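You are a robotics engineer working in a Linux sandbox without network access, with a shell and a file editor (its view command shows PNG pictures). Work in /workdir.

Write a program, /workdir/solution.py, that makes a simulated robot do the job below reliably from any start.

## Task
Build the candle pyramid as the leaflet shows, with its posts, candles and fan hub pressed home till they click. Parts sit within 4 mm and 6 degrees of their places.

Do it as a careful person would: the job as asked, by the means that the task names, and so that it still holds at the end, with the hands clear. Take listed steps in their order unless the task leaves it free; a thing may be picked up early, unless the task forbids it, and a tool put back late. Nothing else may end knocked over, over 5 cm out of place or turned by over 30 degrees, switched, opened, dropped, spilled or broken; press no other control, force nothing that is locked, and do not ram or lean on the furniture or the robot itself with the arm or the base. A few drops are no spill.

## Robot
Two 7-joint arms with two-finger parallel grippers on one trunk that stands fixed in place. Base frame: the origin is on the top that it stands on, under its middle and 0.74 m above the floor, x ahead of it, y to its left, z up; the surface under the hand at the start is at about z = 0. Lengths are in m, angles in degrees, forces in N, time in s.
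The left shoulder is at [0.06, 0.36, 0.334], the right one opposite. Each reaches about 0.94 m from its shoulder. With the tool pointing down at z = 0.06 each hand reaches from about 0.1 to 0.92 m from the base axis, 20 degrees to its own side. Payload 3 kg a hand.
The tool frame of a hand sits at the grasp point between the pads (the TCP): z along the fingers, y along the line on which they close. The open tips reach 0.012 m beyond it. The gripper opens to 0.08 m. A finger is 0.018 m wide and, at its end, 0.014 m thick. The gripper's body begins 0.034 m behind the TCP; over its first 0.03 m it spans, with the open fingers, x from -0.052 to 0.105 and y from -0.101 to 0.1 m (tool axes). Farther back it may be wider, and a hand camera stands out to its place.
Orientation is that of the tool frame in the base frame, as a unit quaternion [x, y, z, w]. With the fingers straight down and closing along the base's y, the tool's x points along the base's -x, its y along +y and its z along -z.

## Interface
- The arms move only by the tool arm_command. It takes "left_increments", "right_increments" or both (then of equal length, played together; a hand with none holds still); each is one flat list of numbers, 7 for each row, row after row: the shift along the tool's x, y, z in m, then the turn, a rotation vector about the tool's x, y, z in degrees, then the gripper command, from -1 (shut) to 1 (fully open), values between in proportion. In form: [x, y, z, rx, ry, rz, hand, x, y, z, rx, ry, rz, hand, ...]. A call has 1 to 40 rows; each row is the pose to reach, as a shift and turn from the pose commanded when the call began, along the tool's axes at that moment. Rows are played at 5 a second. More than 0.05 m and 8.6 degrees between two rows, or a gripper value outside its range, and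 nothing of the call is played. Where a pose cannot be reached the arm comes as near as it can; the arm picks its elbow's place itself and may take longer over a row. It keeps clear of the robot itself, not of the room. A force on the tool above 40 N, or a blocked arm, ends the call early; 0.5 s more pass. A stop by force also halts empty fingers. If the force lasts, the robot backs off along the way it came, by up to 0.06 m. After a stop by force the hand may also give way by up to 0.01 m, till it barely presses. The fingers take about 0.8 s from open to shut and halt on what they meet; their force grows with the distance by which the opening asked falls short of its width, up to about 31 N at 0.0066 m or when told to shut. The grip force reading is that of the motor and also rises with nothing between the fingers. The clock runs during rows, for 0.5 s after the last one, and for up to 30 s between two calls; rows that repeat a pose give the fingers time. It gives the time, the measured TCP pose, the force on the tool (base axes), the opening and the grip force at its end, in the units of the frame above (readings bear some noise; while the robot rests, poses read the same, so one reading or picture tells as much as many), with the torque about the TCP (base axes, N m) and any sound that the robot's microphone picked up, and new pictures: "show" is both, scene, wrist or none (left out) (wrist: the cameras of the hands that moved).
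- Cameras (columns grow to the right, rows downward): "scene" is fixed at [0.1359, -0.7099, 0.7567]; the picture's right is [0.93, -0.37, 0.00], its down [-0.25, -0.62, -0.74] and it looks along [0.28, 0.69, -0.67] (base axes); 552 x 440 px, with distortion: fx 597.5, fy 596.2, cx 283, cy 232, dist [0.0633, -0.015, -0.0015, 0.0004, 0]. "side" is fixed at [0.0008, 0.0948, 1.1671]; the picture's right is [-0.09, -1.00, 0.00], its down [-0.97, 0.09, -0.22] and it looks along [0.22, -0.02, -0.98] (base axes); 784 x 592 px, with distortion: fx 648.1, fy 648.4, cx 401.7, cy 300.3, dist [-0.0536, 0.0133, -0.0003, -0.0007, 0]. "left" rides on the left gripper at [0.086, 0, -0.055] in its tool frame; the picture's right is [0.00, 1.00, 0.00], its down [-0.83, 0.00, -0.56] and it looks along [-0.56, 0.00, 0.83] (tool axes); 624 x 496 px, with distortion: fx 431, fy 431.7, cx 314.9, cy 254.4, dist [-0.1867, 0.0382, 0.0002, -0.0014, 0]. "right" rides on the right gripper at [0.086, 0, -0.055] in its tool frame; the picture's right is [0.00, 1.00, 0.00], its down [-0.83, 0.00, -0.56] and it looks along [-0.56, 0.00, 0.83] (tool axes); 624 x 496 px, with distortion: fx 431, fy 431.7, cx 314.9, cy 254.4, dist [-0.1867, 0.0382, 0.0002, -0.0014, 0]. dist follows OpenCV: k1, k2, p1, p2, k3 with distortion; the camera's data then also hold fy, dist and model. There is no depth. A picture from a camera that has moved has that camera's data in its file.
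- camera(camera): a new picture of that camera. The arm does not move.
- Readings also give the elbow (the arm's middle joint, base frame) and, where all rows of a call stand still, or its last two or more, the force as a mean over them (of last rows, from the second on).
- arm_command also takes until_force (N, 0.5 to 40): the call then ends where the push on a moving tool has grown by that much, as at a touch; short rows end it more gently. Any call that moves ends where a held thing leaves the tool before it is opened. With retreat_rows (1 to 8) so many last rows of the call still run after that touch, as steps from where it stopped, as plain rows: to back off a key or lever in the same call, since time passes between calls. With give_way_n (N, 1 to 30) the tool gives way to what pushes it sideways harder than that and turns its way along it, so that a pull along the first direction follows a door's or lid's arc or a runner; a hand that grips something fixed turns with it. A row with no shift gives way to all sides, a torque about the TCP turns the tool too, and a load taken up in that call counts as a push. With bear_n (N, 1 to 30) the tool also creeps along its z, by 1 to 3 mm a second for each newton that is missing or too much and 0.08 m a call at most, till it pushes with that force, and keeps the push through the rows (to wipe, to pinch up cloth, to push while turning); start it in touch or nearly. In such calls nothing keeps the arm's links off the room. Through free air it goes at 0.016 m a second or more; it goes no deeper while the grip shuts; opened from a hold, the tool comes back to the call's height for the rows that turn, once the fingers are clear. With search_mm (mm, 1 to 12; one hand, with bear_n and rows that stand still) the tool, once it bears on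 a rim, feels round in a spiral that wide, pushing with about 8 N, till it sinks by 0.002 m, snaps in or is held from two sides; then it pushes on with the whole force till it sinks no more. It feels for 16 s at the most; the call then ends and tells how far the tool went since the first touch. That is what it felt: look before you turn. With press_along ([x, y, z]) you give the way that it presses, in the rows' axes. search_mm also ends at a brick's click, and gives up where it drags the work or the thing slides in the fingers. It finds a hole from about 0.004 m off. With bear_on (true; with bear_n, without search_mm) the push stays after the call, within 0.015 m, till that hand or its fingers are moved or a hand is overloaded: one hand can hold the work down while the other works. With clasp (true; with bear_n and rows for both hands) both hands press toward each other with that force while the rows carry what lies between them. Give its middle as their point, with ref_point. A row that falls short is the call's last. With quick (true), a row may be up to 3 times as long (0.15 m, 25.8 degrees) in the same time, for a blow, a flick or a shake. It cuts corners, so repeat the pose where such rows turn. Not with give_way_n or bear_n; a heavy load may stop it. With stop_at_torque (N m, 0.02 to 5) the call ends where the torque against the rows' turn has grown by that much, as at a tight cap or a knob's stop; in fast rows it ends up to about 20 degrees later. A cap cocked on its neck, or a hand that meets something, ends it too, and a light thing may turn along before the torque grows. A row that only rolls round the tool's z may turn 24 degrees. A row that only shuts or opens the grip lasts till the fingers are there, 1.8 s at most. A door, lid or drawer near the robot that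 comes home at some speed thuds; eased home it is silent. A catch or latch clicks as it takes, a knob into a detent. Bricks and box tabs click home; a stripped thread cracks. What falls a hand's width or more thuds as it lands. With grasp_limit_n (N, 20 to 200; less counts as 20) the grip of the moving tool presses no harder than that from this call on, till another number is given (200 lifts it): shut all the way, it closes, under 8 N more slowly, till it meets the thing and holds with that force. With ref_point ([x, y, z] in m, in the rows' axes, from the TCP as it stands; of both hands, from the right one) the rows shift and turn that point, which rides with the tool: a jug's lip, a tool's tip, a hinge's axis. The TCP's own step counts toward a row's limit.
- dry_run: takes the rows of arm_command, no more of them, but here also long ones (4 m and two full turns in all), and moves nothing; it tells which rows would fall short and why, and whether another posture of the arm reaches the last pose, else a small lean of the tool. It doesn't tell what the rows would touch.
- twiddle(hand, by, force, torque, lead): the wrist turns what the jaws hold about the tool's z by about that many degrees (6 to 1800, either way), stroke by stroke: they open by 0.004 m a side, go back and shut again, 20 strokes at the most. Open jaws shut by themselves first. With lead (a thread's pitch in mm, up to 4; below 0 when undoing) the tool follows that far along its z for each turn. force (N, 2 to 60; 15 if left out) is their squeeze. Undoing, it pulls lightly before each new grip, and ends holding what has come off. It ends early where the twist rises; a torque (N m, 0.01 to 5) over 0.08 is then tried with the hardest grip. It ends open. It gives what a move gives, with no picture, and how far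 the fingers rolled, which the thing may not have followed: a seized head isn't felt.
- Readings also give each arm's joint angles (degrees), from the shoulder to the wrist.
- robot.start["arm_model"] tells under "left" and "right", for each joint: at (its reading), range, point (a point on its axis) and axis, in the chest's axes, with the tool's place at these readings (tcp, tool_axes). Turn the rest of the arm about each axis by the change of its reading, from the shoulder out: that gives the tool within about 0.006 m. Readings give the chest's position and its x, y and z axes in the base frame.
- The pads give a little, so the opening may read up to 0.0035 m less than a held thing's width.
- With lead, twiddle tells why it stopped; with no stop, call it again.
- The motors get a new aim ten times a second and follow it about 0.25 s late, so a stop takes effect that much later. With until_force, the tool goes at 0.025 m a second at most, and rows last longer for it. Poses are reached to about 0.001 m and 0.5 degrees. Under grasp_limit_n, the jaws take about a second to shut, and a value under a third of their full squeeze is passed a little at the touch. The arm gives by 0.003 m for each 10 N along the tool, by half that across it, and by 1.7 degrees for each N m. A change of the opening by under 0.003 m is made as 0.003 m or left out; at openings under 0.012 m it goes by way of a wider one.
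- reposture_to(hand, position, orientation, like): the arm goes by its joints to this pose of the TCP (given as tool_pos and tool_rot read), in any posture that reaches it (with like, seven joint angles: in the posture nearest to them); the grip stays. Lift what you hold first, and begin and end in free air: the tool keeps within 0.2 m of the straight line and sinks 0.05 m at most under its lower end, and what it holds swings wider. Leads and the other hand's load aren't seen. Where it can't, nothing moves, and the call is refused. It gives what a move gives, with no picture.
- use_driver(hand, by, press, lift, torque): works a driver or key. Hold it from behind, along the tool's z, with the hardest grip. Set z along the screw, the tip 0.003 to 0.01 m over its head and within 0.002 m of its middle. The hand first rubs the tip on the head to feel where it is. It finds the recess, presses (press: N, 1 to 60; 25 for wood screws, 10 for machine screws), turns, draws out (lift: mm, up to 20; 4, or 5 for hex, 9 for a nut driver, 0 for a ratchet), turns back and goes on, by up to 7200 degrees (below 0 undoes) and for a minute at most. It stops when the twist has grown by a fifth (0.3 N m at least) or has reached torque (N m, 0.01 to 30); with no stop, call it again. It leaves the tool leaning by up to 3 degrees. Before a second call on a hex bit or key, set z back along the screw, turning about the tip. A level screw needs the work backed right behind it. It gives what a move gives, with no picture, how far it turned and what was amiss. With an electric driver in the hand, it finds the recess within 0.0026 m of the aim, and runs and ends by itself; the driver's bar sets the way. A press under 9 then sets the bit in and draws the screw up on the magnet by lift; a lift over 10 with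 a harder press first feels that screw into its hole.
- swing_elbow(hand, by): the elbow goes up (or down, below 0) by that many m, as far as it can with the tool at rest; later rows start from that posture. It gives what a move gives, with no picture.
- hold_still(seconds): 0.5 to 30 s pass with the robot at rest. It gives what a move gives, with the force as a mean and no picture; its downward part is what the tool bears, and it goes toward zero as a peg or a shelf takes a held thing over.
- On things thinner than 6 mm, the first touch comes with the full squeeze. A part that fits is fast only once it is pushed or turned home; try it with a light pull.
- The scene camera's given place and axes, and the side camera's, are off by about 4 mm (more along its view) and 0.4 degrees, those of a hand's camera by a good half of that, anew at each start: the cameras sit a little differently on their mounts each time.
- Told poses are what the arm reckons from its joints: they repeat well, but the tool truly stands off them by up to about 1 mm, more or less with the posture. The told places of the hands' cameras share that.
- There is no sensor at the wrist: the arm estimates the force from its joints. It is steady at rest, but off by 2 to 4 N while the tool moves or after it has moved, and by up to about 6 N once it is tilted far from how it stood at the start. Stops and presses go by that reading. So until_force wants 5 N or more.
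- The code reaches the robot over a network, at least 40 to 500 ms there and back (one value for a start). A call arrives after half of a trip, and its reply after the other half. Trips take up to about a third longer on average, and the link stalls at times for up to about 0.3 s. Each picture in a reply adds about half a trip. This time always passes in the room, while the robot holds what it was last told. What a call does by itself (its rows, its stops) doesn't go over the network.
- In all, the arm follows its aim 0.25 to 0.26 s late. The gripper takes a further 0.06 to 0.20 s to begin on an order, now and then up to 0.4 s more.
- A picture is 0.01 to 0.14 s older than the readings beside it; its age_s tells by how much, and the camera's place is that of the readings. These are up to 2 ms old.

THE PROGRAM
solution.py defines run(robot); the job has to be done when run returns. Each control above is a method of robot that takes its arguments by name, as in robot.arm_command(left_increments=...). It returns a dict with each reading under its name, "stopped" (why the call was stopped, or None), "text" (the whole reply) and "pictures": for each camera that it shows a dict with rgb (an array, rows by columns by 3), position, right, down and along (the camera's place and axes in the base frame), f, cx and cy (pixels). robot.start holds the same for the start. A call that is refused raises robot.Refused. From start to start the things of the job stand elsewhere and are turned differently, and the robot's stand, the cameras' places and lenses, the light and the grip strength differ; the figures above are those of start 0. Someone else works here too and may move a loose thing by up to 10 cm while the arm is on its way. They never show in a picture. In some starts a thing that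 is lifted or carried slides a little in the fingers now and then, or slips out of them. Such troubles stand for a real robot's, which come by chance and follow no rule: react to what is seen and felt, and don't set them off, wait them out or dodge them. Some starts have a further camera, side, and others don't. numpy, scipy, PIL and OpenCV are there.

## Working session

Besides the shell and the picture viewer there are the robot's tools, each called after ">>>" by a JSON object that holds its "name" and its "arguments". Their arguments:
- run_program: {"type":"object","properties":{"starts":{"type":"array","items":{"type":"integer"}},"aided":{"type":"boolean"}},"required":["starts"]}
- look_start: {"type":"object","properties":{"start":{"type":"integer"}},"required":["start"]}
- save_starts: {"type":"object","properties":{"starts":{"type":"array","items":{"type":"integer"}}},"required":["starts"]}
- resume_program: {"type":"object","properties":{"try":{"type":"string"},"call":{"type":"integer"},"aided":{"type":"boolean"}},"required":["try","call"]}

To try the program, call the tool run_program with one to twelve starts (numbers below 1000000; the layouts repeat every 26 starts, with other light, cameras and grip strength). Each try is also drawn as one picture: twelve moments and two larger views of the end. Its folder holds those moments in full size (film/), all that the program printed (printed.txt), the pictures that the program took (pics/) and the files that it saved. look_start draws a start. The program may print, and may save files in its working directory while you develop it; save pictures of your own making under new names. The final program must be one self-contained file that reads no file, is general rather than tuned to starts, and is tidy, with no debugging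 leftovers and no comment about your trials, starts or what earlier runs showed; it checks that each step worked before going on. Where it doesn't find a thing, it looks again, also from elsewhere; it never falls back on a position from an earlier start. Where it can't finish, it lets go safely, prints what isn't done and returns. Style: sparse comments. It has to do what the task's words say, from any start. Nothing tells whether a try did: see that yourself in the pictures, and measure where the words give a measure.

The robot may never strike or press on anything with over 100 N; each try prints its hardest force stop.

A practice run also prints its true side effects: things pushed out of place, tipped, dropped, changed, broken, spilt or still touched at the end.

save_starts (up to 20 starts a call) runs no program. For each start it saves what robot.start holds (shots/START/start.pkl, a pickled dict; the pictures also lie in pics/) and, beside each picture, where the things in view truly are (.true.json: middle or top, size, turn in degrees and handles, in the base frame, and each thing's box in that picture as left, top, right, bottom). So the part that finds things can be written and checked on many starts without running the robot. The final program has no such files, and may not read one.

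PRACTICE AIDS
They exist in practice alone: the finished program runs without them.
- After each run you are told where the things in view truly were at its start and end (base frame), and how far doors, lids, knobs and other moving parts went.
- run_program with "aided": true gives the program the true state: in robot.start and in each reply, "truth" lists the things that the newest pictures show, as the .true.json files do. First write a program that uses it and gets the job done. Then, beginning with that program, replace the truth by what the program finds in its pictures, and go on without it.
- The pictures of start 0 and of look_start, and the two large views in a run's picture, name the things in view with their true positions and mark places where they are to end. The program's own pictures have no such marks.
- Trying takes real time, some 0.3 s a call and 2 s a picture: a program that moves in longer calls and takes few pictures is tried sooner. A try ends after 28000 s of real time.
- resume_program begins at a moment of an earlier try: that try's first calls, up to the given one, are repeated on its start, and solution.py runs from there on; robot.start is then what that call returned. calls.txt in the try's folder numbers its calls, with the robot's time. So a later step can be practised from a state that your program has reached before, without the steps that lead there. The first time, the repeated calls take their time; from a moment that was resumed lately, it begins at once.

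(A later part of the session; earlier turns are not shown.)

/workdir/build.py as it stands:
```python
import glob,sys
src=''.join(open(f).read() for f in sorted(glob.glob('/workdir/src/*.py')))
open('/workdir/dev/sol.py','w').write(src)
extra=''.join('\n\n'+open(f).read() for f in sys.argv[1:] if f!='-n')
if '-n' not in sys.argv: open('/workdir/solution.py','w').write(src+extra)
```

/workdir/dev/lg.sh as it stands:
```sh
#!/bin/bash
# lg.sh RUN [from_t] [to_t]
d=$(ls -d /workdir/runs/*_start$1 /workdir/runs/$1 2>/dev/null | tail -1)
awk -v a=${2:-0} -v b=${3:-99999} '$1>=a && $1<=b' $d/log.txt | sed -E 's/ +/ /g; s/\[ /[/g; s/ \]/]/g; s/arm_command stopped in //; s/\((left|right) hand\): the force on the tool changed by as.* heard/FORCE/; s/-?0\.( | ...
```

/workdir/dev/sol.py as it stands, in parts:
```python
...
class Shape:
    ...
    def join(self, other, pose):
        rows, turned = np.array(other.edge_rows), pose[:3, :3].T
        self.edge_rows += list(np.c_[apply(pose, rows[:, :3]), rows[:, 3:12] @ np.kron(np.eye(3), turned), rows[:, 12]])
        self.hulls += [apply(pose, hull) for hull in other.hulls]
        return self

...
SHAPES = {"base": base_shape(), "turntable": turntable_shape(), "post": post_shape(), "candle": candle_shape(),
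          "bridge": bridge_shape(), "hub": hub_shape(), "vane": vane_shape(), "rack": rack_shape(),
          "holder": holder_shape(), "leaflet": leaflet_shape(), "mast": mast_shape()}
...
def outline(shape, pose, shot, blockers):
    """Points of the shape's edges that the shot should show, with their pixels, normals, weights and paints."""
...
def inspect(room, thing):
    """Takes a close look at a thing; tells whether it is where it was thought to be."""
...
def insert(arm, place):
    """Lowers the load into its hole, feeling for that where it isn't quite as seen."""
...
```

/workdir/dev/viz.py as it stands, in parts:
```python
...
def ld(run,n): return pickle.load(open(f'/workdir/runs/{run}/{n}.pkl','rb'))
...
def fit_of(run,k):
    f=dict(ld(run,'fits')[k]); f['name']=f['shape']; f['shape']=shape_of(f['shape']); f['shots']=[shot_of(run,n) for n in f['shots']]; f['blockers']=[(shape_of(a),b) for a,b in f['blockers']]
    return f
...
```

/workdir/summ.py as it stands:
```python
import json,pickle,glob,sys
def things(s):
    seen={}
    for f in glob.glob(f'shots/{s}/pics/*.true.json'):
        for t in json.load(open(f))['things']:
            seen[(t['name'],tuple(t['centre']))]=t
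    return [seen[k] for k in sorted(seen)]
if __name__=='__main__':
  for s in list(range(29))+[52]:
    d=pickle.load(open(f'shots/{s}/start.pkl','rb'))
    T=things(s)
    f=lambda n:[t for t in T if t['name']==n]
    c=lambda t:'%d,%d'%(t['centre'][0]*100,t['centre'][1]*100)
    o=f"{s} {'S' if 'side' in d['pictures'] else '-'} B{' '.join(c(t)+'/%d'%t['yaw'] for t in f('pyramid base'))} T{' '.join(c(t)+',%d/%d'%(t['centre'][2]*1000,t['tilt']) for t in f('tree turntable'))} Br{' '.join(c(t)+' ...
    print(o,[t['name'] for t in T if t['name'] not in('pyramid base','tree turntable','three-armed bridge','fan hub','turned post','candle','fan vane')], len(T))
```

```bash
cd /workdir; for s in 155 135; do dev/lg.sh 026_start$s | grep -E "EXP|hold|TAKE|SETBACK|there"; done; tail -5 dev/mem.log
```

```text
 112.4 c50 take TAKE vane left cost 1.4 grasp [7.2 0 17.] [180 0 180] open 24 to None
 126.2 c55 f0 check_there holder [20] q0.61 d [-0.5 -0.5 0.2 -0.1 0.1 0.3] -> [417.6 226.3 1.5] [3.4 0.1 -0.1]
 126.2 c55 f1 check_there vane [20] q0.73 d [1. 0.1 0.1 0.2 -0.9 -0.1] -> [416.5 245.3 25.6] [93.3 1.2 0.4]
 131.5 c59 f2 hold vane [21] q0.67 d [0.1 -0.1 1. 1.9 -0.8 -0.2] -> pad [0.2 0 2.2] pitch -0.6 roll 1.8 w 11.9
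 131.5 c59 EXP measured [416.5 245.4 26.5] [93.1 0.4 2.2] w 0.0119
 168.2 c74 EXP (0, 0) A z0.5 t0.7 q0.70 | O z0.3 t0.7 q0.70 | C2 z0.4 t0.7 q0.71 | C3 z0.4 t0.8 q0.69 | P3 z0.4 t0.7 q0.68
 203.5 c89 EXP (2.4, 0) A z8.3 t2.9 q0.71 | O z8.3 t3.3 q0.71 | C2 z7.7 t3.9 q0.70 | C3 z0.7 t0.7 q0.68 | P3 z8.1 t2.7 q0.71
 238.9 c104 EXP (-2.4, 0) A z0.3 t0.7 q0.68 | O z0.3 t0.7 q0.68 | C2 z0.1 t0.7 q0.68 | C3 z0.4 t0.7 q0.68 | P3 z0.4 t0.7 q0.68
 274.4 c119 EXP (0, 2.4) A z8.6 t2.5 q0.72 | O z8.0 t2.0 q0.72 | C2 z7.8 t3.5 q0.70 | C3 z6.7 t4.0 q0.71 | P3 z7.4 t1.9 q0.71
 309.5 c134 EXP (0, -2.4) A z7.7 t3.2 q0.70 | O z8.1 t4.1 q0.70 | C2 z0.8 t0.8 q0.69 | C3 z0.6 t0.8 q0.69 | P3 z7.5 t3.5 q0.69
 344.9 c149 EXP (0, 0) A z7.4 t1.8 q0.69 | O z7.8 t2.2 q0.70 | C2 z8.2 t3.7 q0.69 | C3 z0.4 t0.6 q0.68 | P3 z6.6 t2.1 q0.68
 117.9 c50 take TAKE vane left cost 0.6 grasp [7.2 0 17.] [180 0 180] open 24 to None
 130.4 c55 f0 check_there holder [20] q0.61 d [-0.6 -0.2 -0.2 0.1 -0.1 0.1] -> [455.7 302.9 0.7] [157.6 -0.1 0.1]
 130.4 c55 f1 check_there vane [20] q0.71 d [1.1 0 0.1 0.1 -0.8 0] -> [463. 320.5 24.7] [67.6 1.3 0.3]
 136.0 c59 f2 hold vane [21] q0.61 d [0.5 0.5 1.4 2.1 -0.8 -0.1] -> pad [0.8 -0.2 2.1] pitch -0.8 roll 2.1 w 12.2
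 136.0 c59 EXP measured [462.8 321.2 26.1] [67.4 0.5 2.4] w 0.0122
 172.6 c74 EXP (0, 0) A z0.4 t0.8 q0.70 | O z0.6 t0.8 q0.70 | C2 z0.6 t0.8 q0.69 | C3 z0.6 t0.8 q0.70 | P3 z0.6 t0.8 q0.69
 208.1 c89 EXP (2.4, 0) A z8.9 t3.2 q0.70 | O z8.9 t3.4 q0.71 | C2 z8.5 t4.0 q0.70 | C3 z7.8 t4.0 q0.69 | P3 z8.2 t3.4 q0.71
 243.8 c104 EXP (-2.4, 0) A z0.6 t0.8 q0.70 | O z0.6 t0.8 q0.70 | C2 z0.5 t0.8 q0.69 | C3 z0.5 t0.8 q0.69 | P3 z0.5 t0.8 q0.69
 279.7 c119 EXP (0, 2.4) A z7.5 t2.4 q0.70 | O z7.9 t1.6 q0.70 | C2 z8.2 t3.5 q0.69 | C3 z5.6 t2.8 q0.71 | P3 z8.2 t1.6 q0.70
 315.4 c134 EXP (0, -2.4) A z7.8 t3.7 q0.68 | O z8.1 t4.0 q0.69 | C2 z0.6 t0.7 q0.67 | C3 z1.0 t0.9 q0.69 | P3 z7.5 t4.1 q0.69
 351.0 c149 EXP (0, 0) A z7.8 t1.9 q0.70 | O z7.9 t2.3 q0.71 | C2 z0.7 t0.8 q0.68 | C3 z0.5 t0.8 q0.69 | P3 z7.3 t2.3 q0.70tail: cannot open 'dev/mem.log' for reading: No such file or directory
```

```bash
cd /workdir && grep END runs/025_*/log.txt runs/022_*/log.txt | cut -c1-70; ps aux | head -20 | cut -c1-150; cat src/d_search.py
```

```text
runs/025_start133/log.txt:2068.0 c670 END cpu 621 ['t', 'b', 'h', 'c',
runs/025_start134/log.txt:1678.8 c570 END cpu 366 ['t', 'b', 'h', 'c',
runs/025_start135/log.txt:11121.7 c4732 END cpu 1737 ['t', 'b', 'h', '
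runs/025_start137/log.txt:1369.6 c474 END cpu 393 ['t', 'b', 'h', 'c',
runs/025_start145/log.txt:9551.6 c3983 END cpu 1418 ['t', 'b', 'h', 'c
runs/025_start148/log.txt:1291.5 c533 END cpu 260 ['t', 'b', 'h', 'c',
runs/022_start104/log.txt:1270.2 c580 END cpu 304 ['t', 'b', 'h', 'c',
runs/022_start114/log.txt: 605.4 c302 END cpu 114 []
runs/022_start120/log.txt:2295.7 c890 END cpu 590 ['t', 'b', 'h', 'c',
runs/022_start127/log.txt:1341.9 c600 END cpu 321 ['t', 'b', 'h', 'c',
USER       PID %CPU %MEM    VSZ   RSS TTY      STAT START   TIME COMMAND
root         1  0.6  0.3  66468 14264 ?        S<Ll 01:15   4:57 /process_api --firecracker-init --addr 0.0.0.0:2024 --max-ws-buffer-size 32768 --bloc
root         2  0.0  0.0      0     0 ?        S    01:15   0:00 [kthreadd]
root         3  0.0  0.0      0     0 ?        S    01:15   0:00 [pool_workqueue_release]
root         4  0.0  0.0      0     0 ?        I<   01:15   0:00 [kworker/R-rcu_gp]
root         5  0.0  0.0      0     0 ?        I<   01:15   0:00 [kworker/R-sync_wq]
root         6  0.0  0.0      0     0 ?        I<   01:15   0:00 [kworker/R-kvfree_rcu_reclaim]
root         7  0.0  0.0      0     0 ?        I<   01:15   0:00 [kworker/R-slub_flushwq]
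root         8  0.0  0.0      0     0 ?        I<   01:15   0:00 [kworker/R-netns]
root        10  0.0  0.0      0     0 ?        I<   01:15   0:00 [kworker/0:0H-kblockd]
root        13  0.0  0.0      0     0 ?        I<   01:15   0:00 [kworker/R-mm_percpu_wq]
root        14  0.0  0.0      0     0 ?        S    01:15   0:00 [ksoftirqd/0]
root        15  0.0  0.0      0     0 ?        I    01:15   0:14 [rcu_preempt]
root        16  0.0  0.0      0     0 ?        S    01:15   0:00 [rcu_exp_par_gp_kthread_worker/0]
root        17  0.0  0.0      0     0 ?        S    01:15   0:00 [rcu_exp_gp_kthread_worker]
root        18  0.0  0.0      0     0 ?        S    01:15   0:00 [migration/0]
root        19  0.0  0.0      0     0 ?        I<   01:15   0:00 [kworker/R-vmap_drain]
root        20  0.0  0.0      0     0 ?        I<   01:15   0:00 [kworker/R-vmap_drain_helpers]
root        21  0.0  0.0      0     0 ?        S    01:15   0:00 [cpuhp/0]
root        22  0.0  0.0      0     0 ?        S    01:15   0:00 [cpuhp/1]


# ---------------------------------------------------------------- searching the table

def resting(kind, pitch=0.0, roll=0.0, yaw=0.0):
    pose = turn("y", pitch) @ turn("x", roll) @ turn("z", yaw)
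    return shift(z=-apply(pose, SHAPES[kind].corners)[:, 2].min()) @ pose


# the ways in which each thing can lie on the table, with the turn after which it looks the same again
RESTS = {
    "leaflet": [(turn("z", yaw), 90) for yaw in (45, 135, 225, 315)],
    "base": [(np.eye(4), 120)], "rack": [(np.eye(4), 180)], "holder": [(np.eye(4), 180)],
    "turntable": [(np.eye(4), 120)] + [(resting("turntable", pitch, 0, yaw), 360)
                                       for pitch in (27.8, 103.4) for yaw in (0, 30, 60, 90)],
    "bridge": [(np.eye(4), 120), (resting("bridge", 180), 120)],
    "hub": [(np.eye(4), 60), (resting("hub", 90), 360), (resting("hub", 129.7), 360)],
    "post": [(resting("post", 90), 360)], "candle": [(resting("candle", 90), 360), (np.eye(4), 1)],
    "vane": [(resting("vane", 10.8, -30), 360)],
}
# turns after which a thing looks nearly the same
TWINS = {"vane": [shift(z=0.016) @ turn("x", 180)], "post": [shift(z=0.149) @ turn("x", 180)],
         "candle": [shift(z=0.073) @ turn("x", 180)], "bridge": [shift(z=0.022) @ turn("y", 180)],
         "base": [turn("z", 120), turn("z", 240)], "rack": [shift(y=0.05) @ turn("z", 180)], "holder": [turn("z", 180)]}


class Chart:
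    """The paints that several pictures agree on, in level layers over the table, with known things left out."""

    def __init__(self, shots, blockers, cell):
        self.shots, self.cell, self.layers = shots, cell, {}
        self.masks = [shot.open_view(blockers) for shot in shots]
        spots = np.array([shot.eye - shot.pose[:3, 2] * shot.eye[2] / min(shot.pose[2, 2], -0.4) for shot in shots])
        low, high = np.maximum(spots[:, :2].min(0) - 0.36, (-0.1, -1.2)), spots[:, :2].max(0) + 0.36
        self.grid = np.stack(np.meshgrid(*map(np.arange, low, high, (cell, cell)), [0.0], indexing="ij"), -1)[:, :, 0]

    def layer(self, height):
        index = round(height / self.cell / 2.5)
        if index not in self.layers:
            total, count = 0.03, 0.1
            for shot, mask in zip(self.shots, self.masks):
                pixels = shot.project(self.grid + UP * index * self.cell * 2.5)
                seen = sample(mask, pixels)[..., None]
                total, count = total + seen * sample(shot.paints, pixels), count + seen
            self.layers[index] = np.pad(np.moveaxis(total / count, -1, 0), ((0, 0), (60, 60), (60, 60)), constant_values=0.3)
        return self.layers[index]

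    def probes(self, shape, pose):
        """Points that should show a paint of the shape and points round it that should not, with their weights."""
        rng, rows = np.random.default_rng(0), np.c_[apply(pose, shape.painted[:, :3]), shape.painted[:, 3]]
        inside = rows[:90]
        outside = rng.choice(rows, 4000) + np.c_[3 * self.cell * unit(rng.normal(size=(4000, 2))), np.zeros((4000, 2))]
        outside = outside[cKDTree(rows[:, :2]).query(outside[:, :2])[0] > 1.7 * self.cell][:60]
        return np.r_[level(inside, 1 / len(inside)), level(outside, -1 / len(outside))]

    def guesses(self, kind, rests, least):
        """Poses at which the colours suggest such a thing, the likeliest first."""
        shape, (rows, columns), found = SHAPES[kind], self.grid.shape[:2], []
        for rest, period in rests:
            rest = shift(*-apply(rest, shape.middle)[:2] * (kind != "bridge")) @ rest
            probes = self.probes(shape, rest)
            maps = [self.layer(z)[int(paint)] for _, _, z, paint, _ in probes]
            best, best_yaw = np.full((2, rows, columns), -1, np.float32)
            for yaw in np.arange(0, period, np.clip(np.degrees(1.6 * self.cell / norm(probes[:, :2]).max()), 3, 10)):
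                score = np.zeros((rows, columns), np.float32)
                steps = (apply(turn("z", yaw), probes[:, :3])[:, :2] / self.cell).round().astype(int) + 60
                for values, (i, j), weight in zip(maps, steps, probes[:, 4]):
                    cv2.scaleAdd(values[i:i + rows, j:j + columns], weight, score, score)
                best_yaw[score > best], best = yaw, np.maximum(score, best)
            for i, j in np.argwhere((best == ndimage.maximum_filter(best, 9)) & (best > least)):
                found.append((best[i, j], shift(*self.grid[i, j]) @ turn("z", best_yaw[i, j]) @ rest))
        return sorted(found, key=lambda guess: -guess[0])


def oddities(shot, paints, known):
    """For each pixel and each of the paints, how far it shows there without any known thing accounting for it."""
    slope = sum(dot(change, change) for change in np.gradient(shot.signal, axis=(0, 1)))
    edges = (slope / (slope + 8)) ** 2
    for shape, pose in known:
        for pixel in outline(shape, pose, shot, [])[1].round().astype(int):
            cv2.circle(edges, pixel.tolist(), 5, 0, -1)
    busy = np.clip(5 * cv2.GaussianBlur(edges, (0, 0), 4) - 0.15, 0, 1)
    free = np.dstack([shot.open_view([pair for pair in known if paint in pair[0].painted[:, 3] or pair[0].radius > 0.2])
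                      for paint in paints])
    odd = shot.paints[..., paints] * np.maximum(free, 0.8 * busy[..., None])
    return np.maximum(odd, 0.2 * (1 - shot.open_view(known))[..., None])


def stray_guesses(shape, shots, known, spot):
    """Poses near a spot, however tilted or raised, in which a thing would account for odd patches of its paints."""
    rng, points = np.random.default_rng(0), shape.painted[:70, :3] - shape.middle
    paints, layers = np.unique(shape.painted[:70, 3].astype(int), return_inverse=True)
    maps = [ndimage.gaussian_filter(oddities(shot, paints, known), (1.5, 1.5, 0)) for shot in shots]

    def seen(places, layer):
        return np.mean([value_at(odd, shot.project(places), layer) for shot, odd in zip(shots, maps)], axis=0)

    def merit(poses):
        places = points @ poses[..., :3, :3].swapaxes(-1, -2) + poses[..., None, :3, 3]
        return (seen(places, layers) ** 2 * (places[..., 2] > -0.003)).mean(-1)

    def jolts(count, size):
        motions = np.tile(np.eye(4), (count, 1, 1))
        motions[:, :3, :3] = Rotation.from_rotvec(rng.normal(0, size / shape.radius, (count, 3))).as_matrix()
        motions[:, :3, 3] = rng.normal(0, 0.6 * size, (count, 3))
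        return motions

    seeds = np.c_[spot[:2] + rng.uniform(-0.3, 0.3, (600000, 2)), 0.25 * rng.random(600000) ** 2]
    seeds = seeds[np.argsort(-np.max([seen(seeds, layer) for layer in range(len(paints))], axis=0))[:500]]
    poses = jolts(20000, 1.0)
    poses[:, :3, 3] = rng.choice(seeds, len(poses)) - times(poses[:, :3, :3], rng.choice(points, len(poses)))
    poses = poses[np.argsort(-merit(poses))[:100]]
    for size in np.geomspace(0.012, 0.002, 25):
        options = np.concatenate([poses[:, None], poses[:, None] @ jolts(24, size)], axis=1)
        poses = options[np.arange(len(poses)), merit(options).argmax(1)]
    found = []
    for pose in poses[np.argsort(-merit(poses))[:(merit(poses) > 0.15).sum()]]:
        if not any(np.less(apart(pose, other), (0.008, 25)).all() for other in found):
            found.append(pose)
    return [pose @ shift(*-shape.middle) for pose in found]
```

```bash
cd /workdir
sed -n 40,60p dev/viz.py; cat > dev/t_seat.py <<'E'
import sys; sys.path.insert(0,'/workdir/dev')
from viz import *
for run in sys.argv[1:]:
    F=ld(run,'fits'); out=[]
    for i,f in enumerate(F[:400]):
        if f['who']=='check_seat' and F[i-1]['who']!='check_fitted' and (i+1==len(F) or F[i+1]['who']!='check_fitted') and f['shots'][0]<200:
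            g=fit_of(run,i); s=g['shots'][0]
            w=outline(SHAPES[f['kind']],g['pose'],s,g['blockers'])[3].sum()
            out.append('%s%d:%d/%.2f'%(f['kind'][0],i,w,f['q']))
    print(run,' '.join(out))
E
python build.py -n; python dev/t_seat.py 025_start133 025_start134 025_start137 025_start148 025_start145 022_start104 022_start127
```

```text
    if isinstance(name,str): return SHAPES[name]
    sh=Shape()
    for k,p in name: sh.join(SHAPES[k],p)
    return sh
def fit_of(run,k):
    f=dict(ld(run,'fits')[k]); f['name']=f['shape']; f['shape']=shape_of(f['shape']); f['shots']=[shot_of(run,n) for n in f['shots']]; f['blockers']=[(shape_of(a),b) for a,b in f['blockers']]
    return f
def refit(f,**k):
    a=dict(shape=f['shape'],pose=f['pose'],shots=f['shots'],spread=f['spread'],frame=f['frame'],reaches=f['reaches'],blockers=f['blockers']); a.update(k); return fit(**a)
def label(im,t): cv2.putText(im,t,(4,16),0,.5,(0,0,0),3); cv2.putText(im,t,(4,16),0,.5,(255,255,255),1); return im
025_start133 b8:0/0.00 b11:0/0.00 r14:0/0.00 r17:0/0.00 b25:218/0.83 b27:390/0.86 b34:266/0.85 b36:290/0.83 b43:374/0.76 b45:446/0.72 b52:212/0.66 b54:415/0.76 b66:363/0.63 b68:395/0.64 b75:410/0.65 b77:288/0.60 b84:409/0.66 b86:282/0.63 b93:355/0.60 b95:363/0.58 b102:341/0.59 b104:333/0.57 h112:299/0.80 h115:308/0.76 h124:14/0.96 h127:103/0.67 h136:22/0.87 h139:78/0.78 h152:28/0.81 h155:106/0.65 h158:103/0.69 h161:98/0.69 h164:101/0.69 h167:98/0.67 h170:104/0.67 h173:97/0.68 h176:98/0.69 h179:99/0.69 h182:104/0.69 h185:103/0.68 h192:44/0.80 h195:94/0.68 h204:184/0.67 h207:154/0.66 h210:149/0.66 h223:7/0.00 h226:60/0.61
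025_start134 b12:198/0.84 b14:430/0.87 b21:267/0.83 b23:284/0.87 b30:371/0.81 b32:422/0.79 b39:390/0.74 b41:471/0.78 b48:373/0.66 b50:393/0.67 b57:407/0.65 b59:268/0.60 b66:408/0.64 b68:282/0.62 b75:357/0.62 b77:403/0.55 b84:340/0.55 b86:341/0.57 h94:296/0.84 h97:304/0.81 h111:21/0.65 h114:127/0.73 h123:38/0.79 h126:108/0.67 h139:217/0.77 h142:210/0.70 h159:11/0.00 h162:69/0.60 h180:155/0.72 h183:133/0.67
025_start137 b12:170/0.78 b14:392/0.85 b16:389/0.84 b23:268/0.85 b25:298/0.87 b32:373/0.83 b34:444/0.80 b41:268/0.72 b43:286/0.77 b45:283/0.78 b52:204/0.58 b54:214/0.58 b61:408/0.64 b63:290/0.59 b65:292/0.58 b72:361/0.60 b74:359/0.57 b81:409/0.63 b83:290/0.60 b85:293/0.60 b87:298/0.59 b94:383/0.55 b96:385/0.55 h104:24/0.77 h107:112/0.70 h116:266/0.83 h119:272/0.82 h128:28/0.73 h131:104/0.65 h140:14/0.72 h143:90/0.65 h152:9/0.57 h155:59/0.64 h164:18/0.85 h167:52/0.62
025_start148 b4:214/0.79 b6:393/0.82 b13:267/0.81 b15:285/0.83 b22:267/0.73 b24:297/0.76 b31:266/0.71 b33:292/0.72 b40:410/0.66 b42:356/0.65 b49:410/0.65 b51:288/0.62 b58:411/0.61 b60:288/0.57 b67:412/0.55 b69:324/0.50 b76:342/0.52 b78:348/0.53 h86:24/0.81 h89:125/0.66 h98:25/0.84 h101:107/0.78 h110:240/0.81 h113:244/0.79 h122:19/0.81 h125:89/0.74 h134:7/0.00 h137:56/0.53 h174:151/0.71 h177:144/0.72
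025_start145 b4:214/0.75 b6:387/0.81 b13:267/0.78 b15:298/0.82 b22:267/0.79 b24:303/0.83 b26:302/0.83 b33:250/0.73 b35:285/0.72 b46:304/0.63 b48:316/0.62 b55:412/0.58 b57:289/0.54 b59:289/0.54 b61:291/0.55 b63:293/0.55 b70:409/0.61 b72:281/0.55 b79:349/0.53 b81:361/0.52 b83:362/0.52 b85:359/0.52 b87:360/0.52 b89:360/0.52 b96:378/0.49 b98:388/0.48 h111:3/0.00
022_start104 b12:210/0.78 b14:367/0.82 b21:268/0.77 b23:291/0.82 b30:267/0.67 b32:298/0.74 b39:241/0.64 b41:432/0.74 b48:363/0.63 b50:384/0.66 b57:411/0.62 b59:284/0.58 b66:351/0.58 b68:357/0.54 b75:412/0.62 b77:290/0.57 b79:291/0.58 b81:293/0.56 b83:289/0.57 b90:383/0.58 b92:383/0.58 h104:296/0.80 h107:305/0.75 h116:271/0.77 h119:275/0.76 h128:239/0.78 h131:242/0.76 h140:58/0.70 h143:76/0.62 h152:194/0.73 h155:191/0.71 h173:152/0.74 h176:149/0.72
022_start127 b12:204/0.85 b14:386/0.84 b21:263/0.80 b23:323/0.84 b30:365/0.77 b32:454/0.78 b39:247/0.83 b41:281/0.76 b48:362/0.60 b50:391/0.61 b57:410/0.66 b59:274/0.60 b61:282/0.62 b63:285/0.61 b65:278/0.61 b72:409/0.67 b74:267/0.64 b76:272/0.63 b78:278/0.64 b85:340/0.62 b87:396/0.57 b94:373/0.58 b96:377/0.59 h104:43/0.79 h107:128/0.68 h120:22/0.83 h123:103/0.68 h132:240/0.79 h135:241/0.77 h138:244/0.77 h141:244/0.76 h150:67/0.64 h153:67/0.51 h162:20/0.70 h165:93/0.60 h177:0/0.00 h180:56/0.67 h183:53/0.67
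```

```bash
cd /workdir && n=$(grep -n "did not go in" runs/025_start133/log.txt | head -1 | cut -d: -f1); dev/lg.sh 025_start133 | sed -n "$((n-82)),$((n+22))p" | grep -v genexpr | grep -vE "snap|FORCE" | cut -c1-150
```

```text
1541.0 c479 put PUT vane cost 0.2 [551. 487. 15.4] [-150 10.8 -18.]
1551.8 c483 f146 hold vane [126] q0.64 d [-1.1 0 0.1 -0.6 3.2 0] -> pad [-3.1 0.1 11.2] pitch 22.3 roll 0.4 w 11.0
1600.3 c491 f147 inspect vane [127, 128] q0.69 d [-0.1 -0.5 -3.3 -11.9 -0.3 0] -> [550.4 489.2 10.9] [-149.7 10.3 -29.8]
1600.3 c491 take TAKE vane left cost 0.5 grasp [7.2 -2.7 16.5] [0 0 -157.7] open 28 to hub
1606.3 c494 f148 check_there vane [129] q0.69 d [0.2 -0.2 -0.3 0 0 0] -> [550.1 489.4 10.7] [-149.7 10.3 -29.7]
1615.9 c499 f149 hold vane [130] q0.63 d [0.4 0.9 1.1 2.3 -4. -0.1] -> pad [-0.4 0.1 1.1] pitch 4.0 roll -2.3 w 11.8
1615.9 c499 put PUT vane cost 0.3 [388.4 33.7 208.5] [112.9 -0.1 -0.3]
1622.8 c502 f150 hold vane [131] q0.61 d [1.5 -1. -0.6 -2.8 2.6 0.5] -> pad [2.1 -0.1 1.8] pitch 1.4 roll 0.4 w 11.5
1622.8 c502 f152 check_seat hub [131] q0.81 d [0 0.2 0 0.2 -0.2 0.1] -> [399.5 11.9 189.5] [172.7 0 0]
1629.8 c505 f153 hold vane [132] q0.71 d [2.4 -1.1 -0.5 -2. 3.8 0.5] -> pad [5.6 -0.2 2.7] pitch -2.4 roll 2.3 w 11.0
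1629.8 c505 f155 check_seat hub [132] q0.65 d [0.1 -0.1 0.1 0.1 -0.1 -0.1] -> [399.4 12.3 189.9] [172.9 0.2 -0.2]
1634.3 c506 off [-0.4 -0.7 11.5 0.2 0 0.1] F [0.1 -0.6 2.7] w 11.0
1636.8 c509 f156 hold vane [133] q0.73 d [-0.1 -0.7 -0.1 -0.9 0.3 0.2] -> pad [5.6 -0.4 2.6] pitch -2.7 roll 3.1 w 11.0
1636.8 c509 f158 check_seat hub [133] q0.69 d [0.1 -0.1 0.1 0 -0.1 0] -> [399.2 12.7 189.7] [173.7 0.3 -0.2]
1641.7 c510 off [1. 0.4 11.7 0 0.3 -0.2] F [0.9 0.5 3.2] w 11.0
1644.2 c513 f159 hold vane [134] q0.73 d [-0.2 -0.5 0.1 0 0.1 0] -> pad [5.6 -0.3 2.6] pitch -2.7 roll 3.1 w 11.0
1644.2 c513 f161 check_seat hub [134] q0.69 d [0 0 0 0 -0.1 0] -> [399.1 12.6 190] [174.5 0.2 -0.2]
1649.2 c514 off [-1.2 0.8 11.6 -0.1 -0.3 0.1] F [0.4 0.2 4.4] w 11.0
1651.7 c517 f162 hold vane [135] q0.74 d [-0.6 0.2 -0.2 -0.1 0 0] -> pad [5.6 -0.3 2.6] pitch -2.7 roll 3.1 w 11.0
1651.7 c517 f164 check_seat hub [135] q0.69 d [0.1 -0.1 0.1 0 -0.1 0.1] -> [399.1 12.3 189.9] [174.8 0.2 -0.2]
1656.7 c518 off [-0.3 0.2 11.4 0 -0.2 0.3] F [0.3 0.2 2.7] w 11.0
1659.3 c521 f165 hold vane [136] q0.72 d [0 -0.5 -0.1 -0.1 0 0] -> pad [5.6 -0.3 2.6] pitch -2.7 roll 3.1 w 11.0
1659.3 c521 f167 check_seat hub [136] q0.67 d [0 0 0 0 -0.1 0] -> [399.2 12.6 190] [175.5 0.3 -0.2]
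1664.2 c522 off [1.9 -0.3 11.5 0 0.3 -0.5] F [1. -1. 3.9] w 11.0
1666.8 c525 f168 hold vane [137] q0.73 d [-0.3 -0.5 0 -0.1 0 0] -> pad [5.6 -0.3 2.6] pitch -2.7 roll 3.1 w 11.0
1666.8 c525 f170 check_seat hub [137] q0.67 d [0.1 0 0.1 0 -0.1 0.1] -> [399.3 12.5 189.8] [175.6 0.3 -0.2]
1672.2 c526 off [0.2 -2.1 11.5 0.1 0 0.3] F [0.9 -0.1 2.7] w 11.0
1674.7 c529 f171 hold vane [138] q0.73 d [-0.3 -0.6 -0.2 -0.1 0 0] -> pad [5.6 -0.3 2.6] pitch -2.7 roll 3.0 w 11.0
1674.7 c529 f173 check_seat hub [138] q0.68 d [0.1 0 0 0 -0.1 0.1] -> [399.2 12.6 189.8] [176.1 0.3 -0.2]
1679.9 c530 off [0.4 -1. 11.5 -0.2 0.2 -0.1] F [1.2 1.2 2.4] w 11.0
1682.7 c533 f174 hold vane [139] q0.73 d [-0.4 -0.2 -0.2 -0.1 0 0.1] -> pad [5.6 -0.3 2.6] pitch -2.7 roll 3.1 w 11.0
1682.7 c533 f176 check_seat hub [139] q0.69 d [0.1 -0.1 0.1 0 -0.2 0.1] -> [399.1 12.5 189.9] [176.5 0.3 -0.2]
1687.9 c534 off [0.1 2.1 11.6 0.2 -0.1 0] F [1.3 0.1 3.4] w 11.0
1690.5 c537 f177 hold vane [140] q0.74 d [-0.3 -0.3 0 0 0 0] -> pad [5.6 -0.3 2.6] pitch -2.7 roll 3.1 w 11.0
1690.5 c537 f179 check_seat hub [140] q0.69 d [0.1 -0.1 0 -0.1 -0.2 0.1] -> [399.4 12.4 190.1] [177. 0.2 -0.2]
1695.7 c538 off [-1.2 -0.7 11.1 0.1 -0.1 0] F [0.7 0 3.1] w 11.0
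1698.3 c541 f180 hold vane [141] q0.73 d [-0.1 -0.3 -0.3 -0.1 0 0] -> pad [5.6 -0.3 2.6] pitch -2.7 roll 3.1 w 11.0
1698.3 c541 f182 check_seat hub [141] q0.69 d [0 0 0 0 -0.1 0.1] -> [399.1 12.6 189.9] [177.2 0.3 -0.2]
1703.8 c542 off [-1.8 -2.4 11.6 -0.3 0.1 -0.2] F [-0.2 -0.3 3.1] w 11.0
1706.3 c545 f183 hold vane [142] q0.72 d [-0.1 -0.4 0 -0.1 0.1 0] -> pad [5.6 -0.3 2.6] pitch -2.7 roll 3.1 w 11.0
1706.3 c545 f185 check_seat hub [142] q0.68 d [0.1 0 0 -0.1 -0.1 0.1] -> [399.5 12.5 189.9] [177.8 0.2 -0.2]
1711.5 c546 off [-3. -0.6 11.7 0.3 0 0.3] F [1.2 -0.7 2.8] w 11.0
1712.8 c547 SETBACK the vane did not go in
1714.9 c548 put PUT vane cost 0.2 [512.6 507.6 15.4] [-90 10.8 -18.]
1722.7 c551 f186 hold vane [143] q0.71 d [-0.3 0.6 0.2 -0.1 0.1 -0.1] -> pad [5.7 -0.4 2.5] pitch -2.8 roll 3.2 w 11.0
1779.8 c562 f187 inspect vane [144, 145] q0.68 d [1. 1. -3.3 -2.8 -0.8 -0.6] -> [317.4 -398.4 11.3] [58.9 10.2 -29.8]
1779.8 c562 take TAKE vane left cost 3.8 grasp [7.2 -2.7 16.5] [0 0 -157.7] open 28 to hub
1799.8 c568 f188 check_there vane [146] q0.69 d [-0.5 -0.9 -1.5 0.1 0.1 0] -> [318.3 -399.8 10.5] [58.8 10.3 -29.7]
1809.6 c573 f189 hold vane [147] q0.70 d [1.7 -0.9 -0.8 -1.4 -2.9 0] -> pad [0.8 0 3.6] pitch 3.1 roll 1.3 w 11.5
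1809.6 c573 put PUT vane cost 0.7 [388.7 32.7 208.] [117.8 -0.1 -0.3]
1819.6 c576 f190 hold vane [148] q0.64 d [-0.3 0 0 1. 0 0.1] -> pad [0.7 0 3.6] pitch 3.1 roll 0.4 w 11.5
1819.6 c576 f192 check_seat hub [148] q0.80 d [0.1 -0.2 0.2 0.2 -0.1 0.1] -> [399.4 12.1 189.5] [178.1 0 0]
1826.6 c579 f193 hold vane [149] q0.70 d [0 -0.1 0.4 0.3 0 -0.1] -> pad [0.8 0 3.4] pitch 3.0 roll 0.1 w 11.5
1826.6 c579 f195 check_seat hub [149] q0.68 d [0 0 0 0 0 -0.1] -> [399.1 12.5 189.7] [178.4 0.3 -0.3]
1832.6 c580 off [-0.6 0.2 0.9 0.1 0.2 0.2] F [0.7 -0.9 6.9] w 11.5
```

```bash
cd /workdir && cat dev/ed.py; grep -n "paints\|\.tones" src/*.py | grep -v "^src/a_geom" | cut -c1-170
```

```text
def sub(f,a,b):
    f='/workdir/src/'+f; s=open(f).read(); assert s.count(a)==1,(f,a,s.count(a)); open(f,'w').write(s.replace(a,b))
def span(f,a,b,new):
    f='/workdir/src/'+f; s=open(f).read(); i=s.index(a); j=s.index(b,i+1) if b else len(s); open(f,'w').write(s[:i]+new+s[j:])
src/c_vision.py:15:        tones = np.vstack([shot.tones[:360:4, ::4].reshape(-1, 3) for shot in shots])
src/c_vision.py:71:    def paints(self):
src/c_vision.py:72:        """For each pixel, how likely it shows each of the paints."""
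src/c_vision.py:73:        light, a, b = cv2.split(self.tones - self.lens.table)
src/c_vision.py:112:    """Points of the shape's edges that the shot should show, with their pixels, normals, weights and paints."""
src/c_vision.py:113:    points, tangents, first, second, paints = shape.edges
src/c_vision.py:133:    return apply(pose, points[keep]), pixels, normals, weights, paints[keep]
src/c_vision.py:146:    def along_normals(self, shot, frame, points, pixels, normals, weights, paints):
src/c_vision.py:157:        support *= 0.3 + 0.7 * value_at(shot.paints, lines - across * 2, paints[:, None])
src/d_search.py:28:    """The paints that several pictures agree on, in level layers over the table, with known things left out."""
src/d_search.py:44:                total, count = total + seen * sample(shot.paints, pixels), count + seen
src/d_search.py:75:def oddities(shot, paints, known):
src/d_search.py:76:    """For each pixel and each of the paints, how far it shows there without any known thing accounting for it."""
src/d_search.py:84:                      for paint in paints])
src/d_search.py:85:    odd = shot.paints[..., paints] * np.maximum(free, 0.8 * busy[..., None])
src/d_search.py:90:    """Poses near a spot, however tilted or raised, in which a thing would account for odd patches of its paints."""
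src/d_search.py:92:    paints, layers = np.unique(shape.painted[:70, 3].astype(int), return_inverse=True)
src/d_search.py:93:    maps = [ndimage.gaussian_filter(oddities(shot, paints, known), (1.5, 1.5, 0)) for shot in shots]
src/d_search.py:109:    seeds = seeds[np.argsort(-np.max([seen(seeds, layer) for layer in range(len(paints))], axis=0))[:500]]
src/h_survey.py:44:    return np.mean([value_at(shot.paints, shot.project(candles), PAINTS.index("red")) for shot in shots])
src/h_survey.py:100:        table = shot.paints[..., [PAINTS.index("table"), PAINTS.index("shade")]].sum(-1) * shot.open_view([])
```

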